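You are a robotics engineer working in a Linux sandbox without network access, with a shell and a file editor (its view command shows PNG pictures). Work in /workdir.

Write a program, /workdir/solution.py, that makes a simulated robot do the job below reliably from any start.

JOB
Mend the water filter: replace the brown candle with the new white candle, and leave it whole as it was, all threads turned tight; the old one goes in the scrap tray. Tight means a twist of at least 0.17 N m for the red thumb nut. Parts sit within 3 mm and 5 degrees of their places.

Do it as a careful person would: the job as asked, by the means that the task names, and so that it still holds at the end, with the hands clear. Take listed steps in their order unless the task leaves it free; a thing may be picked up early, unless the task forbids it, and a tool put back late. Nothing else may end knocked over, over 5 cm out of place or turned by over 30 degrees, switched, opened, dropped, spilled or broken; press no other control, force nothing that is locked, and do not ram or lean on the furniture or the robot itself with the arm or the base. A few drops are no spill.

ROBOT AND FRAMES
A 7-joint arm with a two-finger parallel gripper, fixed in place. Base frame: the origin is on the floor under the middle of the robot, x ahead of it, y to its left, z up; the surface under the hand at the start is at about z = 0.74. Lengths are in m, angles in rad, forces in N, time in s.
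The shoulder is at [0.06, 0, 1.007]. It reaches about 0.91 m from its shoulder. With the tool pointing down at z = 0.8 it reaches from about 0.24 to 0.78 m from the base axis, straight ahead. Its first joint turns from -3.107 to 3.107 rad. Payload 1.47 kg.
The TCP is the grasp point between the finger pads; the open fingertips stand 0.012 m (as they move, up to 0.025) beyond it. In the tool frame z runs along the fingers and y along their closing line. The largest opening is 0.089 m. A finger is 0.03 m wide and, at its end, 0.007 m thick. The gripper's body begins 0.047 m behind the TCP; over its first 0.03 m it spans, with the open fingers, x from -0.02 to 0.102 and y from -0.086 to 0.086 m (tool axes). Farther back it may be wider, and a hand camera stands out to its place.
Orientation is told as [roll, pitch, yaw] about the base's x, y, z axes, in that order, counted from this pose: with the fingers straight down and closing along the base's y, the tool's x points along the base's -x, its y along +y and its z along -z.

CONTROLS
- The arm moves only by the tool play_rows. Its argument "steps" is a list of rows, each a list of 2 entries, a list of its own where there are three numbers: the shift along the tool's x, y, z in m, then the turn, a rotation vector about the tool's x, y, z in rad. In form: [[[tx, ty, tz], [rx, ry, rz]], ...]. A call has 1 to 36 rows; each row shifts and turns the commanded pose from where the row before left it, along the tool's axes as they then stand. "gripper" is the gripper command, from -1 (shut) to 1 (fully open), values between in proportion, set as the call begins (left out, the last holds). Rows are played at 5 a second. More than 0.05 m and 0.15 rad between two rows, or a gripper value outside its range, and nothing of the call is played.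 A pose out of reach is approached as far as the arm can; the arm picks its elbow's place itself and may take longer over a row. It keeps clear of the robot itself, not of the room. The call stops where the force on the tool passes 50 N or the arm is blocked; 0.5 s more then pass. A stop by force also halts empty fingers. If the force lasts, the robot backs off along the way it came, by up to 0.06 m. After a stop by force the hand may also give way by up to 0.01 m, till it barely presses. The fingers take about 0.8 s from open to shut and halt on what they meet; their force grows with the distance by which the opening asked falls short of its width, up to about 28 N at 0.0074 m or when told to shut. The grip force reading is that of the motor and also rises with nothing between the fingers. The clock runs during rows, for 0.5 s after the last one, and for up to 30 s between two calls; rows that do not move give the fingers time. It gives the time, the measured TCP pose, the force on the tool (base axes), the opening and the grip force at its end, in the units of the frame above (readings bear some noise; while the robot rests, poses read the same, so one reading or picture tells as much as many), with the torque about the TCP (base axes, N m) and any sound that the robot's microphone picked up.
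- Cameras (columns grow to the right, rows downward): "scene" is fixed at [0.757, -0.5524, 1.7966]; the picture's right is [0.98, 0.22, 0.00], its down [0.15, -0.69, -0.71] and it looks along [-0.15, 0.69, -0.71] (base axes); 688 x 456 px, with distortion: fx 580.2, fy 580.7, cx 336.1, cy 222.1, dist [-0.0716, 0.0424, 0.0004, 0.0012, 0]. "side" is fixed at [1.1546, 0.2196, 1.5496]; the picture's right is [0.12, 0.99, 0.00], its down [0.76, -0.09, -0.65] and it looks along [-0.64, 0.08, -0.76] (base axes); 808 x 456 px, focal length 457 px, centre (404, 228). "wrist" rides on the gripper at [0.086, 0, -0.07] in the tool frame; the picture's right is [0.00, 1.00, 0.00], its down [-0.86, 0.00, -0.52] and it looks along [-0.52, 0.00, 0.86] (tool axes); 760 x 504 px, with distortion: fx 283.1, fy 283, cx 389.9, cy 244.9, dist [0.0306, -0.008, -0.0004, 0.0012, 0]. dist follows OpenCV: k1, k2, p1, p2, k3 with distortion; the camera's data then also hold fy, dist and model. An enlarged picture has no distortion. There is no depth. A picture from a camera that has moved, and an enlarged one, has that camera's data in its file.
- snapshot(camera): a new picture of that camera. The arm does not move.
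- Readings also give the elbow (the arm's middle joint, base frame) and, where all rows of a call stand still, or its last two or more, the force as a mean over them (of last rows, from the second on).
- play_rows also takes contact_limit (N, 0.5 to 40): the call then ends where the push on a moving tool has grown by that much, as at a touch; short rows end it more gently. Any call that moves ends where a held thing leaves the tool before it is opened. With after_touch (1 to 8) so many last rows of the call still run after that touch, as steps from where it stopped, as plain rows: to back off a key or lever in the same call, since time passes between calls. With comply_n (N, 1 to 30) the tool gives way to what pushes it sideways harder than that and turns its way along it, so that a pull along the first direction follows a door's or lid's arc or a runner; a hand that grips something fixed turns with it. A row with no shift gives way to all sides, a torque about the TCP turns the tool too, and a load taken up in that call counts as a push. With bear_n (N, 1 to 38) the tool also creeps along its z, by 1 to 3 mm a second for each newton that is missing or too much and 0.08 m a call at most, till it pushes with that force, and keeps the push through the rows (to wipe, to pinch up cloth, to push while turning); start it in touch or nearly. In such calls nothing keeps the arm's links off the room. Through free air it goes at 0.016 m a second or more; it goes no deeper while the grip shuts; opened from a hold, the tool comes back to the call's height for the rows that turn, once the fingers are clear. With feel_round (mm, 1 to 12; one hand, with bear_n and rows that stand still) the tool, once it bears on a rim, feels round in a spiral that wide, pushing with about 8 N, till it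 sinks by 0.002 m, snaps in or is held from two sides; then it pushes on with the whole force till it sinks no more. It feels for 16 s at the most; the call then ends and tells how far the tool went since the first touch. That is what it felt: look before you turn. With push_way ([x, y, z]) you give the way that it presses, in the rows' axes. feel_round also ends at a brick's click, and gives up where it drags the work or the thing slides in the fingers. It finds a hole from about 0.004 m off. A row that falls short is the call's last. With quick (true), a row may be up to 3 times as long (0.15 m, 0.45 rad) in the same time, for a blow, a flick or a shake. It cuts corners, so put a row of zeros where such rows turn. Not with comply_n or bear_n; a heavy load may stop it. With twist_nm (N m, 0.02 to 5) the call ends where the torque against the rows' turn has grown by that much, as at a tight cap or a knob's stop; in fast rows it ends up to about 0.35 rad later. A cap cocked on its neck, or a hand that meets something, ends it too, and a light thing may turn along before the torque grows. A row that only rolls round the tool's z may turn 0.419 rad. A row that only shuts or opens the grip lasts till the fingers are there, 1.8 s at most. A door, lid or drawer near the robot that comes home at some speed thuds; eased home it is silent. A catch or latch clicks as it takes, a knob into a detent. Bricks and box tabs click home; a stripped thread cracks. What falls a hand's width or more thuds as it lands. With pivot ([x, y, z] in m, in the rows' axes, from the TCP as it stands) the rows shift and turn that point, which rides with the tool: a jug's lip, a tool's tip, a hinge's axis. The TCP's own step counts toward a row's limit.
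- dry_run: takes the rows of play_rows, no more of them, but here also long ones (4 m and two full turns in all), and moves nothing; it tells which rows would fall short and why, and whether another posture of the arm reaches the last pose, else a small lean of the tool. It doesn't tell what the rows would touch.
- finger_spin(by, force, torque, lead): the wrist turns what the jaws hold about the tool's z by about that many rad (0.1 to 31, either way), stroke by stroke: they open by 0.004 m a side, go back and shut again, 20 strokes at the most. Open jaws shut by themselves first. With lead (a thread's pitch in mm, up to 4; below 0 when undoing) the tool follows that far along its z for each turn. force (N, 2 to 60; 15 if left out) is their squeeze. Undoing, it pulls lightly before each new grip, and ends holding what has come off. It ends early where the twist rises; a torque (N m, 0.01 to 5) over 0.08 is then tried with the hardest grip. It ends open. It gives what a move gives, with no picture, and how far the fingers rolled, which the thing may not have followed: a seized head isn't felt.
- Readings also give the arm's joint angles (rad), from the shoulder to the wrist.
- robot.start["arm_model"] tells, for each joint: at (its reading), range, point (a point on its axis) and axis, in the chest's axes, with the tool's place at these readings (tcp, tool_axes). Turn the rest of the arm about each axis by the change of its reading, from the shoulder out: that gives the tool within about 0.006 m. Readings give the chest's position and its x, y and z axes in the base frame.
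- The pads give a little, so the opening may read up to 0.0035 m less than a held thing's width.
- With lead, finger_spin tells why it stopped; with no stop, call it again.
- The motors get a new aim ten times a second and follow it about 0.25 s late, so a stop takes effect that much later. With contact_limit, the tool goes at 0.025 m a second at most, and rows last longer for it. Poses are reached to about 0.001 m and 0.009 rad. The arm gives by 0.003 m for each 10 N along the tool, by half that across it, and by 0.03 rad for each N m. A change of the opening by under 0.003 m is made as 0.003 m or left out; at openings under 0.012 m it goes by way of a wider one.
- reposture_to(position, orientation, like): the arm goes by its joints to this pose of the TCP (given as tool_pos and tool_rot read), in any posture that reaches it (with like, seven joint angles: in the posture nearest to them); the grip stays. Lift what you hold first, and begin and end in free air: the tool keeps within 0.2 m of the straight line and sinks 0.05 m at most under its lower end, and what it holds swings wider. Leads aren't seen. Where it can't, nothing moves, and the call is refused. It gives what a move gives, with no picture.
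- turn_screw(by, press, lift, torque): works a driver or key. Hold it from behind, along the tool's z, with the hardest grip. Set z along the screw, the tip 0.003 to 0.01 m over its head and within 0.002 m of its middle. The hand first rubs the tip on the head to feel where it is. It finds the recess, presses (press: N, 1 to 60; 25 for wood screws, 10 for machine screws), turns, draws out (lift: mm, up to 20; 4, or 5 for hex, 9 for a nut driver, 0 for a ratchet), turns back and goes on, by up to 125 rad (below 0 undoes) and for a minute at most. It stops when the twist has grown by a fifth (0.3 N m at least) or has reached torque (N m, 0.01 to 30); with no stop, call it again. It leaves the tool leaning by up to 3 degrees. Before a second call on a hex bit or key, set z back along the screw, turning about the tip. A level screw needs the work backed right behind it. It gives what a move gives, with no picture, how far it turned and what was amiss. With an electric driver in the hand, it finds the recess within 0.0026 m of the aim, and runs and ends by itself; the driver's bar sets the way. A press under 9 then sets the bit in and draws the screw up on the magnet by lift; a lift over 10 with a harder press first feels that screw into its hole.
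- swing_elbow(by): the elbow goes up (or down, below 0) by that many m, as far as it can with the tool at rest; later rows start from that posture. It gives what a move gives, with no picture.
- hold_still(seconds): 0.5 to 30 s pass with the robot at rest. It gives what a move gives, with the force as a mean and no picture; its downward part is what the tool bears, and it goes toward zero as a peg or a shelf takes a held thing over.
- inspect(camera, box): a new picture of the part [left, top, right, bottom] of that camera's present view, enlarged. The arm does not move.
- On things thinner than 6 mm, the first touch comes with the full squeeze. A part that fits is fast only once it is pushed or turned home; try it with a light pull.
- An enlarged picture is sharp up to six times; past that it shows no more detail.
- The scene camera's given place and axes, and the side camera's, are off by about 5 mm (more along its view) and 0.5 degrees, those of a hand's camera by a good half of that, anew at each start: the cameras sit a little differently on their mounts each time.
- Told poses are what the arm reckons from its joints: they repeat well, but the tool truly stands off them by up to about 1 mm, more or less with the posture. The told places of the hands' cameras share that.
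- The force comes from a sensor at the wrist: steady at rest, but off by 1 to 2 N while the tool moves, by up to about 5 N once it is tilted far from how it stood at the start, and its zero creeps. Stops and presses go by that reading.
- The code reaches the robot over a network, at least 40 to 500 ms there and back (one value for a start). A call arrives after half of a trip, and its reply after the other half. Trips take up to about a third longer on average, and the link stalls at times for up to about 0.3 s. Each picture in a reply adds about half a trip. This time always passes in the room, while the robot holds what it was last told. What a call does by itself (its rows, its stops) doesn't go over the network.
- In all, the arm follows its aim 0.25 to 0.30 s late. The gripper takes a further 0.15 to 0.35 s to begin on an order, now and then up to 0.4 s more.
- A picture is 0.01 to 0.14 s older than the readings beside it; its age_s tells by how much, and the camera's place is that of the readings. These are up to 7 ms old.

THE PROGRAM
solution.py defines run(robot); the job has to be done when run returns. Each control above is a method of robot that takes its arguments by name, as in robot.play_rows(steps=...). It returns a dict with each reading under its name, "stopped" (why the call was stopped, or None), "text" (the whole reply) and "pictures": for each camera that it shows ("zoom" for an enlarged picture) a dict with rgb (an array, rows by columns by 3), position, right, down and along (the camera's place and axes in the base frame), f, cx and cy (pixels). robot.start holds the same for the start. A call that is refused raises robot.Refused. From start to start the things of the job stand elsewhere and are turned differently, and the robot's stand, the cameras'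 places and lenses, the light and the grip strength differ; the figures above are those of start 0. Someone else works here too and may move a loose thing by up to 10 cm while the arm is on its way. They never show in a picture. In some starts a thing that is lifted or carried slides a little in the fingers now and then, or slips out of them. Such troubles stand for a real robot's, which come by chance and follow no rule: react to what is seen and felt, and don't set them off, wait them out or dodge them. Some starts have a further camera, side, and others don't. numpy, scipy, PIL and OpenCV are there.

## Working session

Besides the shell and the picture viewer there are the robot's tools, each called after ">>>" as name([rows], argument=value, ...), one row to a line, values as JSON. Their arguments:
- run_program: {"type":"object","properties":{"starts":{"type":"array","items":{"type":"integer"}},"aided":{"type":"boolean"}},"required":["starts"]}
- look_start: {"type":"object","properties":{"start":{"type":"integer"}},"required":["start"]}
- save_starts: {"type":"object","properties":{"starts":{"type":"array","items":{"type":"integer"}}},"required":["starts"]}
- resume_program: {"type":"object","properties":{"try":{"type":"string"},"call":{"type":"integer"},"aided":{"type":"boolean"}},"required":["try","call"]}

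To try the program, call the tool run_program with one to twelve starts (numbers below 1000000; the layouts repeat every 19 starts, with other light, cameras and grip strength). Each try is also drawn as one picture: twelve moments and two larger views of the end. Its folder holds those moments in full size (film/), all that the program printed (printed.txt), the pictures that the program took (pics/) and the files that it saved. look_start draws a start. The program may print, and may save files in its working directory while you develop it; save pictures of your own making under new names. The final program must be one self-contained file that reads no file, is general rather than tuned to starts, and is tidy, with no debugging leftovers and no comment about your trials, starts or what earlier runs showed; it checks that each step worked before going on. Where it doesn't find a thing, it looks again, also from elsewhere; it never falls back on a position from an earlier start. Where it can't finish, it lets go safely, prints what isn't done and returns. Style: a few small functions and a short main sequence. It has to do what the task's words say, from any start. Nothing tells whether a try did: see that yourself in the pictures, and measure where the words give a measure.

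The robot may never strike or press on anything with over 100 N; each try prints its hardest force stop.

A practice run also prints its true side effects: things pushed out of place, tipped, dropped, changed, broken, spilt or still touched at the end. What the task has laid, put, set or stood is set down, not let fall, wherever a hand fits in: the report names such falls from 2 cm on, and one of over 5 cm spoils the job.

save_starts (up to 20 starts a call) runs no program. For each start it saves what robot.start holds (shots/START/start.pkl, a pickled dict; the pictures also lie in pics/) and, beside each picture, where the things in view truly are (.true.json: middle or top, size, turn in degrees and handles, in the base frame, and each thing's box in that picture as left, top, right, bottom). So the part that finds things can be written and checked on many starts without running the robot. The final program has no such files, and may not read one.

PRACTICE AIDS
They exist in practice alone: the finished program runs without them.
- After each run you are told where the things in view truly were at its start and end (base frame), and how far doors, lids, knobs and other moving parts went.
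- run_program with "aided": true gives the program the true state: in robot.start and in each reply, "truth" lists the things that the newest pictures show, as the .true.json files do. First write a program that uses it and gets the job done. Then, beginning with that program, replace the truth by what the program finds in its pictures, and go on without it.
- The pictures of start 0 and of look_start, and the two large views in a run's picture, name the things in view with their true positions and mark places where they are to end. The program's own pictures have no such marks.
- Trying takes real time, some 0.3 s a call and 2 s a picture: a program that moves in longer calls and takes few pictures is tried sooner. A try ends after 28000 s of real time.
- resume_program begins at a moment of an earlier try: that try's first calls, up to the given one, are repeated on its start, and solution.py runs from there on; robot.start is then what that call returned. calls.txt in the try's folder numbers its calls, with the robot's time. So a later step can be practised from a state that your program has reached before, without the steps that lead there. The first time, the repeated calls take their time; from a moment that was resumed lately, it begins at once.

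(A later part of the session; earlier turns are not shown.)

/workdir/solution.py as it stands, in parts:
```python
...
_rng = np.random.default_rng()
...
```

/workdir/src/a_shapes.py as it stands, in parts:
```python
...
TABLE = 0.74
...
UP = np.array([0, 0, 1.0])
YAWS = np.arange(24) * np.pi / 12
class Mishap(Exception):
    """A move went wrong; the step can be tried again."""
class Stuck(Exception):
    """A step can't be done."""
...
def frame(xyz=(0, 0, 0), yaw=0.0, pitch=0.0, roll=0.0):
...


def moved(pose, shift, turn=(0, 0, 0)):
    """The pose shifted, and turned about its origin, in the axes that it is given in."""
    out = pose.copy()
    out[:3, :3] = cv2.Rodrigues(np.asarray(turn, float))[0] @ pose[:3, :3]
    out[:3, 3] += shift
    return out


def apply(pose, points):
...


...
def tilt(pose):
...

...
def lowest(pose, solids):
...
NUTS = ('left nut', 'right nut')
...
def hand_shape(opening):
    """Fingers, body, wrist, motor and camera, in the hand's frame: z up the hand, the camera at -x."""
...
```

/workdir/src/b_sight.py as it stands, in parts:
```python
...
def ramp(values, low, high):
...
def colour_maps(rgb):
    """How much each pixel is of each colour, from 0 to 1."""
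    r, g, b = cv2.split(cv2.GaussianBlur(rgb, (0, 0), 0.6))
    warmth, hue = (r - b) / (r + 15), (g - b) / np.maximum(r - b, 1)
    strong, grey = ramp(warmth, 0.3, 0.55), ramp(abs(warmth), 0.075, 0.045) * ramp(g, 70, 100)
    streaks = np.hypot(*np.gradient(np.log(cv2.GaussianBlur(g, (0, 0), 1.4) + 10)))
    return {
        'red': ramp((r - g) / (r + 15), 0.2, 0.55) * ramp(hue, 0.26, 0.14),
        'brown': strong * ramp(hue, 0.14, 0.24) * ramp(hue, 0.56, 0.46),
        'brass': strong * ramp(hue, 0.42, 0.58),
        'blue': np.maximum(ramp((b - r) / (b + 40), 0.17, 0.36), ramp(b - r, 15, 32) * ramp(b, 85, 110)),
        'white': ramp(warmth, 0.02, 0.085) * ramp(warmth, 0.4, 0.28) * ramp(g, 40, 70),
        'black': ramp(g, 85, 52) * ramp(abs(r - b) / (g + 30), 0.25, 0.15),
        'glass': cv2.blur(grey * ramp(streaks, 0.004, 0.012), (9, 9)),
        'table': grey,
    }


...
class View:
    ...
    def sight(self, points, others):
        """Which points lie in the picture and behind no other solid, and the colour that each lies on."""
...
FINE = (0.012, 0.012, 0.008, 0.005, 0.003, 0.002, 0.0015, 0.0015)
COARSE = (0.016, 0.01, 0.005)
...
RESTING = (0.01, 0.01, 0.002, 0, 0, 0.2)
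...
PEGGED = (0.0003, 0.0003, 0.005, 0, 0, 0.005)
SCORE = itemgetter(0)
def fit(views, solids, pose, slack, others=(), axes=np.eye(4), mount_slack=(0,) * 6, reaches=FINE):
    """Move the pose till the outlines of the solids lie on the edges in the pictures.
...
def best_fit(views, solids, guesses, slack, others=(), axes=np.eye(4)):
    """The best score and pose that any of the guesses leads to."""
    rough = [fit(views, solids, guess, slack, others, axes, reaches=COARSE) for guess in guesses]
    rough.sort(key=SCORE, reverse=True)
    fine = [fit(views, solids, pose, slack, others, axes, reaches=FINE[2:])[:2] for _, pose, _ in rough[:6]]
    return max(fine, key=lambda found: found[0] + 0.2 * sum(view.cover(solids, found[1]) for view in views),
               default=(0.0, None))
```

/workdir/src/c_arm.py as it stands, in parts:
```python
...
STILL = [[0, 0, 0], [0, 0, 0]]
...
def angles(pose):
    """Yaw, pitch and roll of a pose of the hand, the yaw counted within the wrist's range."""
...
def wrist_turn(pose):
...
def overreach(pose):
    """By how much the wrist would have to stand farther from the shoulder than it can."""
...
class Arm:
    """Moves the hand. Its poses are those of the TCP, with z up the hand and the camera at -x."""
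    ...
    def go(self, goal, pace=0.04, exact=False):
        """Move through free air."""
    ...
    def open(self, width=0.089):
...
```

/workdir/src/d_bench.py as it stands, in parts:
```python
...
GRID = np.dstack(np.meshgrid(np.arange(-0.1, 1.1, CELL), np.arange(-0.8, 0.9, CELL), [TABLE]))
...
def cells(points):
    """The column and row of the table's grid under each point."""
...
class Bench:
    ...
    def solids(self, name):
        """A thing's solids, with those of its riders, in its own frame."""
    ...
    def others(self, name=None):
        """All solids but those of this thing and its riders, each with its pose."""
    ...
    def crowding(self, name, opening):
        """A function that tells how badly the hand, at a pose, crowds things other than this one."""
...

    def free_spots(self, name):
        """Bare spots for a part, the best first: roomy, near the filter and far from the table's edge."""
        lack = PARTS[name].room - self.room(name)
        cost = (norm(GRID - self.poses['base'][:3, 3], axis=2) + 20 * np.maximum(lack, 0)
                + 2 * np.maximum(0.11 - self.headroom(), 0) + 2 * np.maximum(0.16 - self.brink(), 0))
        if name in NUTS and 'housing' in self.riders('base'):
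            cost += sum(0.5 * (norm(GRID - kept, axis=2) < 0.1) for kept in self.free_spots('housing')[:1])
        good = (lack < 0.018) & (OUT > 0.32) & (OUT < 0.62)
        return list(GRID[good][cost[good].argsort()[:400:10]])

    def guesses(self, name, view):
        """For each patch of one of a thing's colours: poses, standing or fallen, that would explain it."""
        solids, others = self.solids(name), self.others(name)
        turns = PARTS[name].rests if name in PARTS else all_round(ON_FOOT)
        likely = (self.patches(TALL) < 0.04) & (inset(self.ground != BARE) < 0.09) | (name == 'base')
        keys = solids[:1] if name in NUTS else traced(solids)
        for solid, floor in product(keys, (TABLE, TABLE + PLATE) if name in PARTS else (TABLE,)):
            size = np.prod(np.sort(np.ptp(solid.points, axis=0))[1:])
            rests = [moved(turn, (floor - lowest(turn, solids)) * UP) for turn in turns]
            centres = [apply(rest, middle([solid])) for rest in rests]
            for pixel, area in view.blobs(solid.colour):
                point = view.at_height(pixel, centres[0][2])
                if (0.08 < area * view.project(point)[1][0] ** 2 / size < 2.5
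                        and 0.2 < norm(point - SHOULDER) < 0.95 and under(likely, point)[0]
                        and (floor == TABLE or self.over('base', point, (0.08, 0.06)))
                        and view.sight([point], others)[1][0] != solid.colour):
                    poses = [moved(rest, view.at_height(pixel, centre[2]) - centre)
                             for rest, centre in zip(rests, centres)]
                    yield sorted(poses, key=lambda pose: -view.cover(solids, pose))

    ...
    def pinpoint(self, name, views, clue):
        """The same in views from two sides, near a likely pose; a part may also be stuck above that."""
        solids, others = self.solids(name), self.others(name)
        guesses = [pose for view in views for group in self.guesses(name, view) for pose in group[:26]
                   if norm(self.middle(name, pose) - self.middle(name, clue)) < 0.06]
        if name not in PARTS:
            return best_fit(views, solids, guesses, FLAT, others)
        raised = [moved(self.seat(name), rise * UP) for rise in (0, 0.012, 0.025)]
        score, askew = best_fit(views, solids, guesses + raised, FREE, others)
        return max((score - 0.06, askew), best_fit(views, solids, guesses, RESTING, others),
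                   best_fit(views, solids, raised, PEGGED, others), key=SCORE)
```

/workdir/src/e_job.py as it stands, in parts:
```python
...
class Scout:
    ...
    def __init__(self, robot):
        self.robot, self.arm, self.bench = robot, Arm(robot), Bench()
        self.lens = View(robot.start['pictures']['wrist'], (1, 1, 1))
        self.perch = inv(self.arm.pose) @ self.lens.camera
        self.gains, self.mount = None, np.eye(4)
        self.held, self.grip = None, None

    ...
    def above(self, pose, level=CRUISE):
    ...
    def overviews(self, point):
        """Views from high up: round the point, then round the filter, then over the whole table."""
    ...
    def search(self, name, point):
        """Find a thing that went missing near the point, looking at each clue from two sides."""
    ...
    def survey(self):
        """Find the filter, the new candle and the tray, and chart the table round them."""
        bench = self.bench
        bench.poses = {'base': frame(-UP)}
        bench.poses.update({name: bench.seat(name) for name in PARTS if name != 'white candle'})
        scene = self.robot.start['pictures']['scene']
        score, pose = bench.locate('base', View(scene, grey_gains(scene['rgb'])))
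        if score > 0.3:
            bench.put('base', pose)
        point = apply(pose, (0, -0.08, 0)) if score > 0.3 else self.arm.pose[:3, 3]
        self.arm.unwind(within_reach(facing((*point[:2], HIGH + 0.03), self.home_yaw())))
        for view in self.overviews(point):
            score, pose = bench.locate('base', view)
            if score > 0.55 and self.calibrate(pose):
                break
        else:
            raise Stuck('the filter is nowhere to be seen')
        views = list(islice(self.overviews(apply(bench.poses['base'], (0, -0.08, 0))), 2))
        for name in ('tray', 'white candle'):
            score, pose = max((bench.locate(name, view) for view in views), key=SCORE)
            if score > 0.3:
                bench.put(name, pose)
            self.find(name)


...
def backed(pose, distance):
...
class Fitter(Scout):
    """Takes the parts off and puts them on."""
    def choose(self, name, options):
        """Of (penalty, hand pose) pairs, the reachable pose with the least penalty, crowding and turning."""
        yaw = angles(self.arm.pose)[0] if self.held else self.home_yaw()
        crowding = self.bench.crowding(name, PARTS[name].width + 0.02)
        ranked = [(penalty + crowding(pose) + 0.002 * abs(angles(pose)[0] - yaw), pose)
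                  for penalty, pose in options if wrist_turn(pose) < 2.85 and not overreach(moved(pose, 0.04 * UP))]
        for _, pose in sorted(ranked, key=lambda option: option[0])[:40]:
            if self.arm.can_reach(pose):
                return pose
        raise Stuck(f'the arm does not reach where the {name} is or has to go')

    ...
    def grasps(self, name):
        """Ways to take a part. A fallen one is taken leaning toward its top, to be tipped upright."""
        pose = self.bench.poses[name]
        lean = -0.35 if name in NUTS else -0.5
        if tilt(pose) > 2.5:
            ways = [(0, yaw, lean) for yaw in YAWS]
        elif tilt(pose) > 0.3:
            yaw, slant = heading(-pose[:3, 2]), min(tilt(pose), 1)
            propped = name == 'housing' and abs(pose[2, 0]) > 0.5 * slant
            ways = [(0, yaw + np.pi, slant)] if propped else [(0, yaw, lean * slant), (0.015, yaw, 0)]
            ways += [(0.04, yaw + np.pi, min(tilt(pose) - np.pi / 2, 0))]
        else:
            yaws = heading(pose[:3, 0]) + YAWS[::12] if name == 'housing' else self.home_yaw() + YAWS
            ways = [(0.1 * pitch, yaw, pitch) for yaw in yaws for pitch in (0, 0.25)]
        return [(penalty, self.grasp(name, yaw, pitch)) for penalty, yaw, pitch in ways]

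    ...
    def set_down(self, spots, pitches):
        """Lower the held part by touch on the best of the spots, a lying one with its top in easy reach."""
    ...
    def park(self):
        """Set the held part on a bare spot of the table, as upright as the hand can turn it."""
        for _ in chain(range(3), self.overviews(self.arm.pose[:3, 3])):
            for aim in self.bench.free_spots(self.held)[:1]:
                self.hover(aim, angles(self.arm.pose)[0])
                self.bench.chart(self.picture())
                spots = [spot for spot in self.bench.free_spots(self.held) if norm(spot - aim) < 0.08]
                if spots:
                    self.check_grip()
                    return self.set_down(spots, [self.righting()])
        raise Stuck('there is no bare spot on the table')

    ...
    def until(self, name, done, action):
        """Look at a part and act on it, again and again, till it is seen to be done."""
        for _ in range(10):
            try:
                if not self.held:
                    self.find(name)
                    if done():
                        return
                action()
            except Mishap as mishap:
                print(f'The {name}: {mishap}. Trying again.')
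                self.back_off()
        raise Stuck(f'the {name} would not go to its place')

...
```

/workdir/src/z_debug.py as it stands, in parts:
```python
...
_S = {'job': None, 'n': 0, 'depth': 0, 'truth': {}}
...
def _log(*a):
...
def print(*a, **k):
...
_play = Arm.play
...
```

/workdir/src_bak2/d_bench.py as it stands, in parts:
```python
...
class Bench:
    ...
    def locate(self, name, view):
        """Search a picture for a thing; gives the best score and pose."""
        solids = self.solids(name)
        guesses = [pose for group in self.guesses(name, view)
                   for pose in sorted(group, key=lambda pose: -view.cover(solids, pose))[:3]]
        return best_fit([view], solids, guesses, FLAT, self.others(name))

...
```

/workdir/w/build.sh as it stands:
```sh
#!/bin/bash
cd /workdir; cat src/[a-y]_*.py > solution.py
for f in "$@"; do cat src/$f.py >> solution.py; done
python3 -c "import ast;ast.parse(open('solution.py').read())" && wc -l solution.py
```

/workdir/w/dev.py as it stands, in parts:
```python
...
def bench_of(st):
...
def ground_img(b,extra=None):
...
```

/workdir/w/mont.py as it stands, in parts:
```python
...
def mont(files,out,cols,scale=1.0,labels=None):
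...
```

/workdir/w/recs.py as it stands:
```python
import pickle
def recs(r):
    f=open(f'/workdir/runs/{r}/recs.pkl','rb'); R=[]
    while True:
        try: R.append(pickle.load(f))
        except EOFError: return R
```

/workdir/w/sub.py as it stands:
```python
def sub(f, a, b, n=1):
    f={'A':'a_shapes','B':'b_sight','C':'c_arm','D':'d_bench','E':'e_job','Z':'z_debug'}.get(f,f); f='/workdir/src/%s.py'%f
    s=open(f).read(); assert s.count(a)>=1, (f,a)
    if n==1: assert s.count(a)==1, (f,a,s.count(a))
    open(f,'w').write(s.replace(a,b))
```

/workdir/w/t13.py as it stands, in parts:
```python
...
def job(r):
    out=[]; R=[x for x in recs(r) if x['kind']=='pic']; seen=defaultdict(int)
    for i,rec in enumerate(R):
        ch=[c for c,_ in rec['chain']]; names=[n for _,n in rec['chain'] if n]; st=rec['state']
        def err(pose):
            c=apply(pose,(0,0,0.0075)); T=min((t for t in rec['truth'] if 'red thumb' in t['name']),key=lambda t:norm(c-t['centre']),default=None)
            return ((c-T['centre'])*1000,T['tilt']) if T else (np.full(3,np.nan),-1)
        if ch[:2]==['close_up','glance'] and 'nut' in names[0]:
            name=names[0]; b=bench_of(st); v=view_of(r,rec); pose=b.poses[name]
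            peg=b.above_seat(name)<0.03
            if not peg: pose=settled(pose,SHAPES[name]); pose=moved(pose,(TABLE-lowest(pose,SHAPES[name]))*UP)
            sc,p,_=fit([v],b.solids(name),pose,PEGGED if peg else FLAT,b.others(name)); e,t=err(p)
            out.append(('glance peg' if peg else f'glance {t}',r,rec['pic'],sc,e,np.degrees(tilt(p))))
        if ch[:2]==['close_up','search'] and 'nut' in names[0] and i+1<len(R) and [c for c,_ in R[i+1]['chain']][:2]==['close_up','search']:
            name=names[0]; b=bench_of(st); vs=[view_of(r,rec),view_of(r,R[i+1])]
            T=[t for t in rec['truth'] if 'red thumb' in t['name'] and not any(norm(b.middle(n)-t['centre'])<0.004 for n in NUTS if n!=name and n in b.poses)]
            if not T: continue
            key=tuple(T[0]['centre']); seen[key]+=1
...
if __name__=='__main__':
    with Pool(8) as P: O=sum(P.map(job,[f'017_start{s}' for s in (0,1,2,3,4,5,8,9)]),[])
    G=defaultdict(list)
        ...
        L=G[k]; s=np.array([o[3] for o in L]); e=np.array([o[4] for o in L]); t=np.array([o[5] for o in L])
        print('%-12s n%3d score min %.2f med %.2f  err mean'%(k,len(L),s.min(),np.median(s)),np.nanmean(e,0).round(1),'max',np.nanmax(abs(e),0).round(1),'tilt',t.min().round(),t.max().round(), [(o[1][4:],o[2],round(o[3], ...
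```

```bash
cd /workdir && python3 - <<'EOF'
import sys,glob; sys.path.insert(0,'w')
from mont import mont
from PIL import Image
import numpy as np
def g(r,n,part=None):
    im=Image.open(glob.glob(f'runs/018_start{r}/d{n:03d}_*')[0])
    if part is not None: im=im.crop((part*im.width//2,0,(part+1)*im.width//2,im.height))
    return np.array(im.resize((456,304)))
mont([g(9,15,0),g(9,15,1),g(9,28),g(3,25),g(8,56),g(8,57)],'w/m.png',3)
EOF
```

```text
(no output)
```

View /workdir/w/m.png

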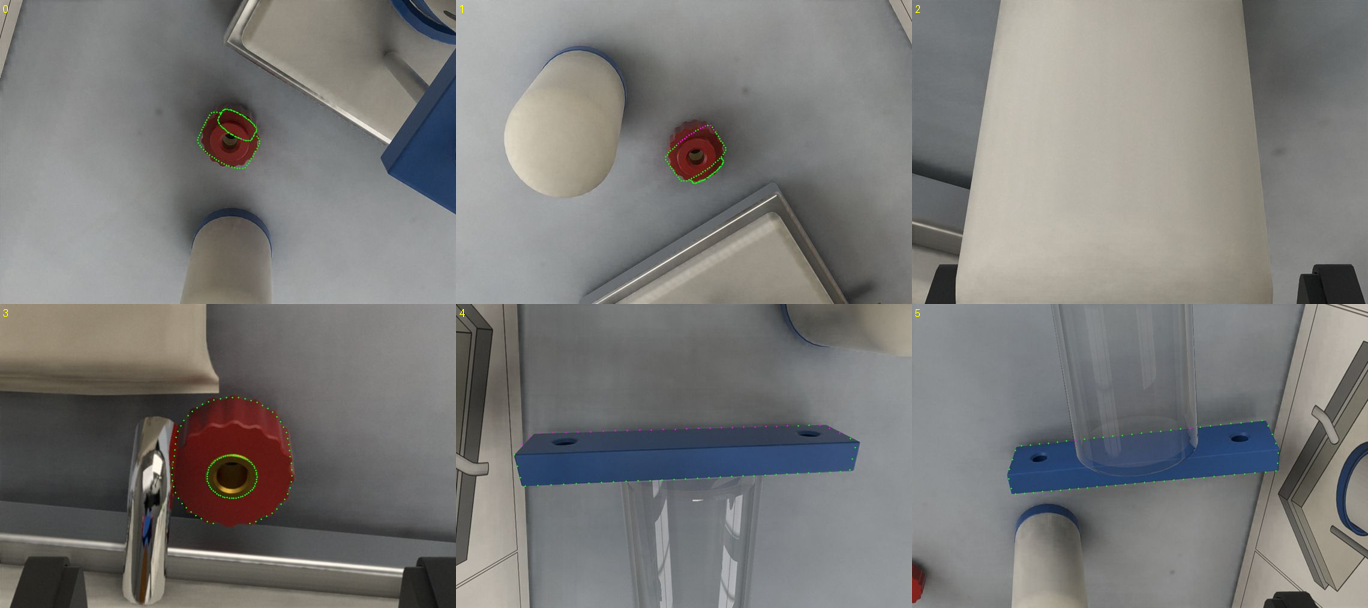

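```bash
cd /workdir && grep -v "fit \|best " runs/018_start2/log.txt | awk '$1>326' | cut -c1-170 | head -48; echo; grep -v "fit \|best " runs/018_start5/log.txt | awk '$1>216 && $1<430' | cut -c1-190 | head -40
```

```text
 327.8    INJECT nut flip [0.6   0.208 0.936] [('red thumb nut', [0.52, 0.327, 0.747], 0), ('red thumb nut', [0.137, 0.334, 0.012], 90)]
 327.8   PRINT The right nut: injected drop nut flip. Trying again.
 327.8   back_off 
 332.3   search right nut 
 347.1       true right nut [ 0.7 -0.3 -0.9] tilt 0 0
 347.1  CALL 176
 347.1  set_aside housing 
 353.9      true base [-0.4 -0.3  0.1] tilt 0 0
 353.9      true housing [-0.2  0.7  1.1] tilt 0 0
 353.9   pick housing 
 358.6       true housing [-0.2  0.4  1.2] tilt 0 0
 373.1   park (0.0003 -0.0000 -0.0889 y0.00 t0.00)
 375.6       true housing [-0.1 -0.1 -0.1] tilt 0 0
 390.2    INJECT housing topple [0.436 0.479 0.998] [('filter housing', [0.395, 0.437, 0.768], 90)]
 390.2   PRINT The housing: injected drop housing topple. Trying again.
 390.2   back_off 
 393.5   search housing 
 408.7       true housing [ 0.5 -0.1 -1.7] tilt 90 90
 408.7   pick housing 
 422.1       true housing [-0.8  0.3 -1.7] tilt 90 90
 437.9   park (0.0494 0.0000 -0.0154 y-1.57 t1.57)
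 439.5       true housing [-0.2  0.1  1.2] tilt 90 91
 453.7    . 7 3 [0.437, 0.4823, 0.7819] j7 2.592 F [-0.5, 0.1, 0.7] T 0.02 o 0.0551 27.3 stopped in row 6: the force on the tool changed by
 453.7    release (0.0496 0.0002 -0.0116 y-1.57 t1.58)
 465.0      true housing [0.2 0.7 1.3] tilt 90 90
 465.0   pick housing 
 477.6       true housing [ 1.2 -1.   1.3] tilt 90 90
 495.4   park (0.0501 0.0000 -0.0159 y-1.57 t1.57)
 496.5       true housing [ 0.9 -0.1  1.4] tilt 90 91
 509.6    . 7 3 [0.4361, 0.4814, 0.7864] j7 2.595 F [0.1, -0.2, 0.2] T 0.01 o 0.0556 27.5 stopped in row 5: the force on the tool changed by
 509.6    release (0.0507 -0.0010 -0.0146 y-1.57 t1.59)
 520.7      true housing [0.2 1.5 2.5] tilt 90 90
 520.7   pick housing 
 533.0       true housing [ 1.4 -1.5  2.5] tilt 90 90
 548.8   park (0.0500 -0.0000 -0.0145 y-1.57 t1.57)
 548.8       true housing [ 0.9 -0.   1.5] tilt 90 92
 562.0    . 7 3 [0.4356, 0.4823, 0.7865] j7 2.599 F [-0.5, -0.2, 0.0] T 0.01 o 0.0556 27.4 stopped in row 6: the force on the tool changed by
 562.0    release (0.0507 -0.0013 -0.0142 y-1.57 t1.60)
 572.9      true housing [0.1 2.1 2.8] tilt 90 90
 572.9   pick housing 
 585.2       true housing [ 1.7 -1.2  2.8] tilt 90 90
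 601.0   park (0.0498 -0.0000 -0.0150 y-1.57 t1.57)
 601.0       true housing [ 0.3 -0.5  0.5] tilt 90 91
 614.1    . 7 3 [0.436, 0.4814, 0.7867] j7 2.597 F [-0.2, 0.3, 0.8] T 0.01 o 0.0556 27.2 stopped in row 6: the force on the tool changed by
 614.1    release (0.0506 -0.0011 -0.0162 y-1.58 t1.59)
 625.2      true housing [0.  1.4 1.7] tilt 90 90
 625.2   pick housing 
 638.6       true housing [ 1.2 -1.   1.7] tilt 90 90

 218.4    INJECT nut side [0.444 0.416 0.935] [('red thumb nut', [0.38, 0.403, 0.747], 180), ('red thumb nut', [0.571, 0.292, 0.88], 0)]
 218.4   PRINT The left nut: injected drop nut side. Trying again.
 218.4   back_off 
 223.9   search left nut 
 243.3       true left nut [-0.2 -0.1  2.4] tilt 180 175
 243.3   pick left nut 
 261.9       true left nut [ 0.1 -2.6  2.4] tilt 180 175
 279.8   park (0.0030 -0.0000 -0.0156 y-1.20 t2.78)
 281.5       true left nut [-0.1  1.2 -6.3] tilt 160 134
 305.6    . 7 3 [0.4646, 0.4659, 0.7743] j7 -2.112 F [-0.2, -0.2, 0.3] T -0.03 o 0.0238 27.8 stopped in row 7: the force on the tool changed by
 305.6    release (0.0093 0.0002 -0.0269 y-1.29 t2.34)
 314.7      true left nut [ 1.2  0.5 -3.4] tilt 90 90
 314.7   pick left nut 
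 325.5       true left nut [ 2.  -0.8 -3.4] tilt 90 90
 343.1   park (0.0100 0.0000 -0.0180 y-1.57 t1.57)
 346.0       true left nut [-0.4  0.2  1.1] tilt 90 92
 362.2    . 14 6 [0.4706, 0.4596, 0.8056] j7 2.297 F [0.8, 0.2, 0.8] T -0.09 o 0.0238 27.8 stopped in row 14: the force on the tool changed b
 362.2   PRINT The left nut: the hand met something on its way down. Trying again.
 362.2   back_off 
 367.6   park (0.0078 -0.0000 -0.0135 y-1.58 t1.60)
 371.9       true left nut [-0.7  0.6 -0.9] tilt 90 90
 384.9    . 14 6 [0.4653, 0.4585, 0.8077] j7 2.306 F [0.6, 0.3, 1.4] T -0.07 o 0.0238 27.9 stopped in row 14: the force on the tool changed b
 384.9   PRINT The left nut: the hand met something on its way down. Trying again.
 384.9   back_off 
 390.0   park (0.0088 -0.0009 -0.0158 y-1.59 t1.57)
 394.3       true left nut [-1.2  1.2 -2. ] tilt 90 90
 413.2    release (0.0089 -0.0006 -0.0161 y-1.59 t1.57)
 426.1      true left nut [-2.2  1.2  6.6] tilt 0 0
 426.1  CALL 179
 426.1  set_aside right nut 
 428.6      true base [-0.3 -1.1 -0. ] tilt 0 0
 428.6      true right nut [-0.3  0.3  0.9] tilt 0 0
 428.6   pick right nut 
```

```bash
cd /workdir && grep -v "best " runs/018_start8/log.txt | awk '$1>187 && $1<430' | cut -c1-170 | head -50; python3 - <<'EOF'
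exec(open('/workdir/w/recs.py').read())
for r in ('018_start2','018_start0','018_start8'):
    last=None
    for rec in recs(r):
        if rec['kind']!='pic': continue
        T=[(t['name'][:9],t['centre'],t.get('tilt'),t['yaw'] if 'base' in t['name'] else '') for t in rec['truth'] if t['name'] in (('red thumb nut',) if r!='018_start8' else ('filter base',))]
        for t in T:
            if last is None: last=set()
            k=str(t)
            if k not in last: last.add(k); print(r,rec['state']['reading']['clock'],t)
EOF
```

```text
 189.1    INJECT nut side [0.444 0.324 0.935] [('red thumb nut', [0.452, 0.325, 0.747], 180), ('red thumb nut', [0.602, 0.251, 0.88], 0)]
 189.1   PRINT The left nut: injected drop nut side. Trying again.
 189.1   back_off 
 193.3   search left nut 
 208.3       true left nut [ 1.6 -1.3  0.7] tilt 180 90
 208.3   pick left nut 
 221.5    fit red+brass 0.35 (0.4574 0.3185 0.7477 y-2.44 t1.57) d [-1.4  0.3  0. ] d018
 221.5   PRINT The left nut: it is no longer where it was. Trying again.
 221.5   back_off 
 227.9   fit red+brass 0.37 (0.4591 0.3187 0.7477 y-2.31 t1.57) d [0.3 0.6 0. ] d019
 227.9   search left nut 
 259.5       true left nut [-0.   1.   1.2] tilt 180 90
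 259.5   pick left nut 
 277.0    fit red+brass 0.33 (0.4450 0.3287 0.7482 y0.99 t1.57) d [-3.3 -4.   0. ] d028
 277.0   PRINT The left nut: it is no longer where it was. Trying again.
 277.0   back_off 
 287.3   fit red+brass 0.42 (0.4469 0.3318 0.7482 y0.62 t1.57) d [-1.4 -0.9  0. ] d029
 287.3   search left nut 
 300.1       true left nut [0.  0.  2.9] tilt 180 173
 300.1   pick left nut 
 316.1    fit red+brass 0.81 (0.4496 0.3246 0.7574 y0.22 t3.02) d [-3.3 -0.3  0. ] d034
 316.1       true left nut [-3.3 -0.4  2.9] tilt 180 173
 330.8   park (0.0039 -0.0000 -0.0157 y-0.05 t2.68)
 332.3       true left nut [ 0.2  0.  -4.2] tilt 160 137
 353.0    . 7 3 [0.3712, 0.3598, 0.7743] j7 1.986 F [-0.6, -0.6, 0.5] T 0.08 o 0.024 28.3 stopped in row 7: the force on the tool changed by
 353.0    release (0.0083 0.0004 -0.0249 y-0.08 t2.39)
 363.9   fit red+brass 0.66 (0.3706 0.3560 0.7513 y0.39 t1.57) d [-3.5  8.3  0. ] d036
 363.9      true left nut [-0.5 -0.1 -0.7] tilt 90 90
 363.9   pick left nut 
 376.4    fit red+brass 0.93 (0.3706 0.3563 0.7513 y0.38 t1.57) d [0.  0.4 0. ] d037
 376.4       true left nut [-0.5  0.3 -0.7] tilt 90 90
 390.3   park (0.0091 -0.0000 -0.0227 y-2.97 t1.22)
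 391.7       true left nut [-0.9  3.9 -7.1] tilt 70 49
 405.2    release (0.0108 0.0002 -0.0313 y-3.05 t0.85)
 414.3   fit red+brass 0.86 (0.4277 0.3094 0.7396 y-0.01 t0.00) d [-7.7  1.4  0. ] d039
 414.3      true left nut [-0.3  0.4  0.2] tilt 0 0
 414.3  CALL 198
 414.3  set_aside right nut 
 416.2   fit blue+brass+13 0.91 (0.5665 0.2801 0.7399 y-0.68 t0.00) d [-0.2  0.1  0. ] d040
 416.2      true base [-0.9 -0.5 -0.1] tilt 0 0
 416.2   fit red+brass 0.93 (0.6022 0.2512 0.8731 y-0.68 t0.00) d [0.1 0.2 0.2] d041
 416.2      true right nut [0.2 0.2 0.7] tilt 0 0
 416.2   pick right nut 
 425.1    fit red+brass 0.92 (0.6022 0.2510 0.8715 y-0.68 t0.00) d [-0.  -0.1 -1.6] d042
 425.1       true right nut [ 0.2  0.  -0.9] tilt 0 0
018_start2 11.7 ('red thumb', [0.588, 0.364, 0.88], 0, '')
018_start2 11.7 ('red thumb', [0.653, 0.299, 0.88], 0, '')
018_start2 172.8 ('red thumb', [0.468, 0.315, 0.914], 0, '')
018_start2 195.9 ('red thumb', [0.52, 0.327, 0.747], 0, '')
018_start2 319.1 ('red thumb', [0.6, 0.207, 0.917], 0, '')
018_start2 336.0 ('red thumb', [0.137, 0.334, 0.012], 90, '')
018_start0 9.1 ('red thumb', [0.586, 0.328, 0.88], 0, '')
018_start0 9.1 ('red thumb', [0.646, 0.258, 0.88], 0, '')
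018_start0 162.5 ('red thumb', [0.49, 0.284, 0.915], 1, '')
018_start0 184.1 ('red thumb', [0.416, 0.302, 0.747], 0, '')
018_start0 310.9 ('red thumb', [0.483, 0.328, 0.916], 0, '')
018_start0 331.7 ('red thumb', [0.544, 0.348, 0.752], 90, '')
018_start8 18.1 ('filter ba', [0.562, 0.274, 0.814], 0, -39.0)
018_start8 547.5 ('filter ba', [0.563, 0.281, 0.814], 0, -44.0)
```

```bash
cd /workdir && cat > w/t16.py <<'EOF'
exec(open('/workdir/w/dev.py').read())
def fitter(st):
    f=Fitter.__new__(Fitter); f.bench=bench_of(st); f.held=st['held']; f.grip=st['grip']; f.arm=Arm.__new__(Arm); f.arm.reading=st['reading']; return f
R=[x for x in recs('018_start2') if x['kind']=='pic' and x['chain'][2][0]=='reach_for' and x['state']['reading']['clock']>410]
for rec in R[:2]:
    f=fitter(rec['state']); cr=f.bench.crowding('housing',0.076)
    for pen,p in f.grasps('housing'): print(pen,p[:3,3].round(3),angles(p).round(2),'turn %.2f'%wrist_turn(p),'over %.3f'%overreach(moved(p,0.04*UP)),'crowd %.3f'%cr(p))
ims=[cv2.resize(ground_img(f.bench),None,fx=1,fy=1)]
import re
L=open('runs/018_start5/calls.txt').read().split('\n'); print(L[0][:200])
R=[x for x in recs('018_start5') if x['kind']=='pic' and 340<x['state']['reading']['clock']<350]
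f=fitter(R[-1]['state']); ims.append(ground_img(f.bench)); print({k:v[:3,3].round(3) for k,v in f.bench.poses.items()})
for l in L:
    m=re.search(r'\b(36[0-3])\.\d',l[:40])
    if m: print(l[:260])
for r,n in (('018_start8','d035'),('018_start8','d038')): ims.append(np.array(Image.open(glob.glob(f'runs/{r}/{n}*')[0]).resize((456,304))))
mont(ims,'w/m.png',2)
EOF
python3 w/t16.py
```

```text
0 [0.398 0.432 0.779] [-4.26 -0.5   0.  ] turn 2.02 over 0.000 crowd 0.020
0.015 [0.395 0.438 0.781] [-4.26  0.    0.  ] turn 2.04 over 0.000 crowd 0.000
0.04 [0.395 0.438 0.781] [-1.12 -0.    0.  ] turn 1.11 over 0.000 crowd 0.000
0 [0.436 0.475 0.782] [-4.79 -0.5   0.  ] turn 2.55 over 0.000 crowd 0.023
0.015 [0.436 0.482 0.784] [-4.79  0.    0.  ] turn 2.55 over 0.000 crowd 0.000
0.04 [0.436 0.482 0.784] [-1.64  0.    0.  ] turn 0.59 over 0.000 crowd 0.000
1 29.5 s reposture_to
{'base': array([0.534, 0.32 , 0.74 ]), 'right nut': array([0.57 , 0.292, 0.873]), 'housing': array([0.534, 0.32 , 0.77 ]), 'brown candle': array([0.534, 0.32 , 0.77 ]), 'tray': array([0.657, 0.216, 0.74 ]), 'white candle': array([0.382, 0.466, 0.74 ])}
151 362.2 s play_rows
```

View /workdir/w/m.png

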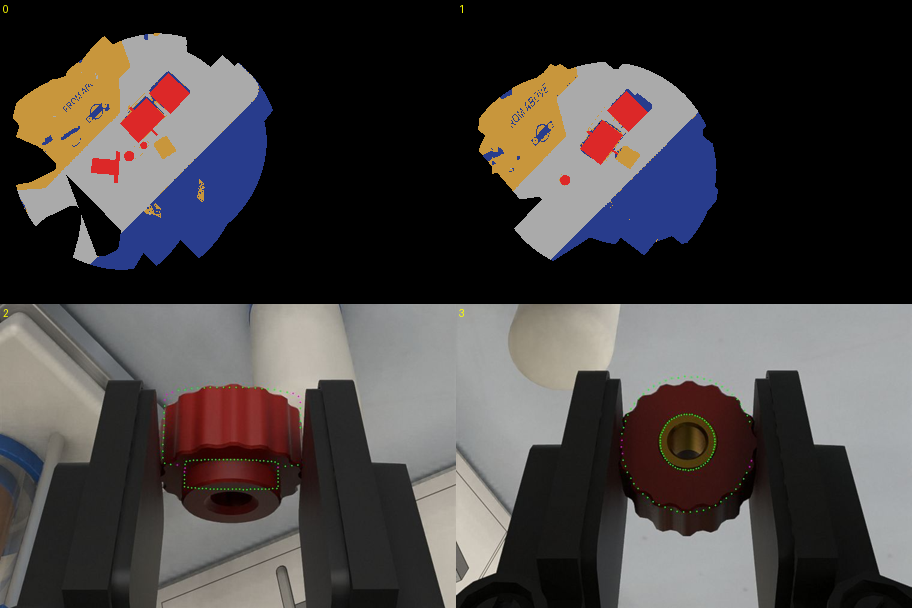

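```bash
cd /workdir && cat > w/t17.py <<'EOF'
exec(open('/workdir/w/dev.py').read())
exec(open('/workdir/w/t16.py').read().split('R=[x')[0].split('\n',1)[1])
R=[x for x in recs('018_start5') if x['kind']=='pic' and (340<x['state']['reading']['clock']<350 or 367<x['state']['reading']['clock']<375 or 390<x['state']['reading']['clock']<396) and x['chain'][0][0]=='check_grip']
class Done(Exception): pass
ims=[]
for rec in R:
    f=fitter(rec['state']); f.arm.can_reach=lambda p: True
    def tr(goal):
        cr=f.bench.crowding('left nut',0.044)
        print(goal[:3,3].round(3),angles(goal).round(2),'crowd',cr(goal),'wrist',apply(goal,(0,0,0.25)).round(3))
        m=np.zeros(GRID.shape[:2],np.uint8)
        for s in hand_shape(0.044): cv2.polylines(m,[cv2.convexHull(cells(apply(goal,s.points)))],True,1)
        ims.append(cv2.resize(ground_img(f.bench,m>0)[30:230,0:260],None,fx=2,fy=2,interpolation=cv2.INTER_NEAREST)); raise Done
    f.travel=tr; aim=f.bench.free_spots('left nut')[0]
    try: f.set_down([s for s in f.bench.free_spots('left nut') if norm(s-aim)<0.08],[1.08])
    except Done: pass
mont(ims[:2],'w/m.png',2)
EOF
python3 w/t17.py; ls runs/018_start5/film
```

```text
[0.468 0.46  0.799] [-3.75  1.08  0.  ] crowd 0.1717313908240477 wrist [0.286 0.586 0.917]
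[0.466 0.459 0.799] [-3.74  1.08  0.  ] crowd 0.18401604288732037 wrist [0.284 0.583 0.917]
[0.445 0.428 0.799] [-2.16  1.08  0.  ] crowd 0.18367425697185502 wrist [0.324 0.245 0.917]
00_0s.png
01_69s.png
02_99s.png
03_145s.png
04_210s.png
05_285s.png
06_354s.png
07_488s.png
08_641s.png
09_835s.png
10_891s.png
11_1023s.png
```

View /workdir/w/m.png

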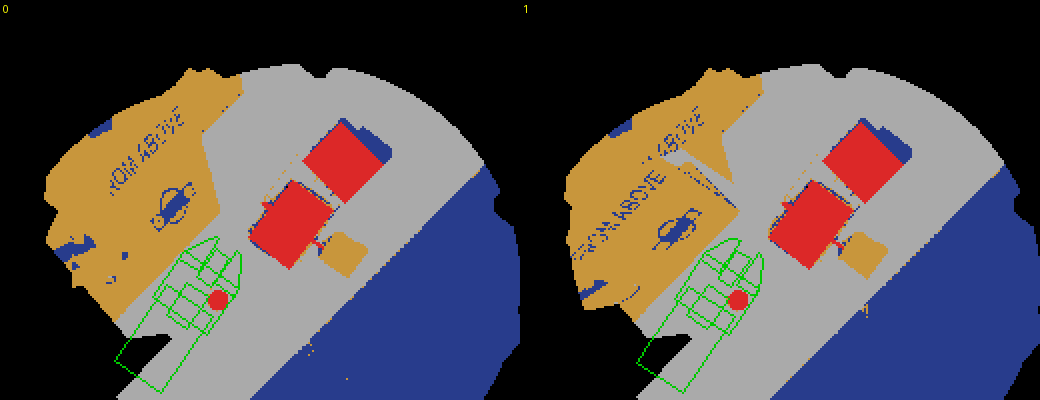

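```bash
cd /workdir && python3 - <<'EOF'
exec(open('/workdir/w/sub.py').read())
sub('B',"ramp((r - g) / (r + 15), 0.2, 0.55)","ramp((r - g) / (r + 15), 0.1, 0.36)")
sub('D',"""        solids, others = self.solids(name), self.others(name)
        turns =""","""        solids = self.solids(name)
        turns =""")
sub('D',"""            size = np.prod(""","""            alike = [(other, pose) for other, pose in self.others(name) if other.colour == solid.colour]
            size = np.prod(""")
sub('D',"and view.sight([point], others)[1][0] != solid.colour):","and not view.sight([point], alike)[1][0]):")
sub('B',"""    rough = [fit(views, solids, guess, slack, others, axes, reaches=COARSE) for guess in guesses]
    rough.sort(key=SCORE, reverse=True)
    fine = [fit(views, solids, pose, slack, others, axes, reaches=FINE[2:])[:2] for _, pose, _ in rough[:6]]
""","""    rough = [fit(views, solids, guess, slack, others, axes, reaches=COARSE)[:2] for guess in guesses]
    fine = []
    for _, pose in sorted(rough, key=SCORE, reverse=True):
        if sum(abs(tilt(pose) - tilt(other)) < 0.4 for _, other in fine) < 6:
            fine.append(fit(views, solids, pose, slack, others, axes, reaches=FINE[2:])[:2])
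""")
sub('B',"default=(0.0, None))","default=(0.0, NOWHERE))")
sub('A',"""def moved(pose""","""NOWHERE = frame(-UP)


def moved(pose""")
sub('E',"{'base': frame(-UP)}","{'base': NOWHERE}")
sub('D',"""        return max((score - 0.06, askew), best_fit(views, solids, guesses, RESTING, others),
                   best_fit(views, solids, raised, PEGGED, others), key=SCORE)""","""        score, pose = max((score - 0.06, askew), best_fit(views, solids, guesses, RESTING, others),
                          best_fit(views, solids, raised, PEGGED, others), key=SCORE)
        gap = lowest(pose, solids) - TABLE
        return score, moved(pose, -gap * (gap < 0.004) * UP)""")
sub('D',"def free_spots(self, name):","def free_spots(self, name, elbow_room=0.0):")
sub('D',"""        cost = (norm(GRID - self.poses['base'][:3, 3], axis=2) + 20 * np.maximum(lack, 0)
""","""        cost = (norm(GRID - self.poses['base'][:3, 3], axis=2)
                + 15 * np.maximum(lack, 0) + 5 * np.maximum(lack + elbow_room, 0)
""")
sub('E',"""        for _ in chain(range(3), self.overviews(self.arm.pose[:3, 3])):
            for aim in self.bench.free_spots(self.held)[:1]:
""","""        free_spots = partial(self.bench.free_spots, self.held, 0.06 * (tilt(self.grip) > 0.6))
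        for _ in chain(range(3), self.overviews(self.arm.pose[:3, 3])):
            for aim in free_spots()[:1]:
""")
sub('E',"for spot in self.bench.free_spots(self.held) if norm","for spot in free_spots() if norm")
sub('E',"""        lean = -0.35 if name in NUTS else -0.5
        if tilt(pose) > 2.5:
            ways = [(0, yaw, lean) for yaw in YAWS]
""","""        most, least = (-0.35, 0) if name in NUTS else (-0.5, -0.3)
        if tilt(pose) > 2.5:
            ways = [(0, yaw, most) for yaw in YAWS] + [(0.015, yaw, least) for yaw in YAWS]
""")
sub('E',"[(0, yaw, lean * slant), (0.015, yaw, 0)]","[(0, yaw, most * slant), (0.015, yaw, least)]")
sub('E',"ways += [(0.04, yaw + np.pi,","ways += [(0.05, yaw + np.pi,")
sub('E',"ways = [(0.1 * pitch, yaw, pitch) for yaw in yaws for pitch in (0, 0.25)]","ways = [(0.4 * pitch ** 2, yaw, pitch) for yaw in yaws for pitch in (0, 0.24, -0.35)]")
sub('E',"""        ranked = [(penalty + crowding(pose) + 0.002 * abs(angles(pose)[0] - yaw), pose)
                  for""","""        ranked = [(penalty + crowding(pose) + 0.002 * abs(angles(pose)[0] - yaw)
                   + 0.03 * sum(norm(pose - other) < 0.8 for other in self.failed), pose)
                  for""")
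sub('E',"""the reachable pose with the least penalty, crowding and turning.\"\"\"""","""the reachable pose with the least penalty, crowding and turning.

        Poses like those at which something went wrong count as worse.
        \"\"\"""")
sub('E',"self.held, self.grip = None, None","self.held, self.grip, self.failed = None, None, []")
sub('E',"""till it is seen to be done.\"\"\"
""","""till it is seen to be done.\"\"\"
        self.failed = []
""")
sub('E',"""Trying again.')
""","""Trying again.')
                self.failed.append(self.arm.pose)
""")
s=open('w/t13.py').read()
s=s.replace("[f'017_start{s}' for s in (0,1,2,3,4,5,8,9)]","[f'017_start{s}' for s in (0,1,2,3,4,5,8,9)]+[f'018_start{s}' for s in (0,2,3,5,8,9)]").replace("Pool(8)","Pool(2)").replace("round(o[3],2))","round(float(o[3]),2))").replace("o[1][4:]","o[1][1:3]+o[1][9:]")
s=s.replace("if not T: continue","if not T or not all(v.sight([T[0]['centre']],[])[0][0] for v in vs): continue")
open('w/t13.py','w').write(s)
EOF
export OMP_NUM_THREADS=1 OPENBLAS_NUM_THREADS=1; python3 w/t13.py
```

```text
glance 0     n 37 score min 0.83 med 0.92  err mean [0.1 0.3 0.5] max [1.1 1.4 0.5] tilt 0.0 0.0 [('183', 29, 0.83), ('183', 41, 0.83)]
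glance 180   n 43 score min 0.00 med 0.90  err mean [0.1 0.4 1.3] max [4.4 2.8 4.7] tilt 90.0 180.0 [('189', 28, 0.0), ('189', 30, 0.0)]
glance 90    n 23 score min 0.00 med 0.92  err mean [ 3.5  4.8 -0.3] max [39.7 53.7  0.3] tilt 90.0 90.0 [('172', 33, 0.0), ('172', 34, 0.0)]
glance peg   n 57 score min 0.92 med 0.93  err mean [0.2 0.1 0.5] max [1.6 1.5 1.4] tilt 0.0 0.0 [('183', 12, 0.92), ('170', 11, 0.93)]
grip 0       n 31 score min 0.83 med 0.89  err mean [ 1.1  0.  -0.6] max [2.7 1.  1.4] tilt -1.0 3.0 [('188', 15, 0.83), ('175', 14, 0.84)]
grip 180     n  3 score min 0.72 med 0.73  err mean [ 0.7  1.2 -2.3] max [1.3 3.6 3.8] tilt -8.0 7.0 [('188', 35, 0.72), ('175', 29, 0.73)]
grip 90      n  9 score min 0.73 med 0.82  err mean [ 0.3  0.8 -1.8] max [2.4 3.1 7.5] tilt -23.0 0.0 [('172', 77, 0.73), ('188', 39, 0.74)]
pin 0        n 11 score min 0.86 med 0.94  err mean [0.4 0.  0.5] max [1.8 0.9 0.5] tilt 0.0 0.0 [('183', 26, 0.86), ('182', 17, 0.88)]
pin 180      n  9 score min 0.74 med 0.83  err mean [0.  0.2 0.7] max [0.8 0.7 0.7] tilt 180.0 180.0 [('188', 23, 0.74), ('188', 18, 0.77)]
pin 90       n  5 score min 0.81 med 0.94  err mean [ 0.4 -0.3 -0.3] max [0.6 0.9 0.3] tilt 90.0 90.0 [('172', 27, 0.81), ('172', 20, 0.93)]
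```

```bash
cd /workdir && cat > src/z_inject.py <<'EOF'

_done = set(); _rng = np.random.default_rng()
def _drop(f, tag, pitch, lift):
    if tag in _done: return
    _done.add(tag); name = f.held
    def release():
        f.arm.go(moved(f.arm.pose, lift * UP)); f.arm.width = None; _play(f.arm, [STILL] * 3, gripper=0.8)
        f.arm.go(backed(f.arm.pose, 0.06)); f.arm.go(f.above(f.arm.pose)); _play(f.arm, [STILL], gripper=-1)
    f.release = release
    try: f.set_down(f.bench.free_spots(name, 0.08), [pitch])
    finally: del f.release
    f.robot.snapshot(camera='scene')
    _log('INJECT', tag, [(t['name'], t.get('centre'), t.get('tilt')) for t in _S['truth'] if name.split()[-1] in t['name']])
    raise Mishap('injected drop ' + tag)
_cg2 = Fitter.check_grip
def _c2(self):
    _cg2(self); who = _sys._getframe(1).f_code.co_name
    if self.held == 'left nut' and who == 'park': _drop(self, 'nut side', 1.05, 0.001)
    if self.held == 'right nut' and who == 'park': _drop(self, 'nut flip', 1.05, _rng.uniform(0.012, 0.02))
    if self.held == 'housing' and who == 'park': _drop(self, 'housing topple', _rng.choice([0.7, -0.5]), 0.002)
Fitter.check_grip = _c2
_pk2 = Fitter.pick
def _p2(self, name):
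    _pk2(self, name)
    if name == 'white candle': _drop(self, 'white topple', 0.7, 0.002)
Fitter.pick = _p2
_po = Fitter.put_on
def _sc(self, name):
    if name in NUTS: raise Stuck('test ends')
    _po(self, name)
Fitter.put_on = _sc
_pr2 = print
def print(*a, **k): _pr2(*[x[:110] if isinstance(x, str) else x for x in a], **k)
EOF
w/build.sh z_debug z_inject
```

```text
1321 solution.py
```

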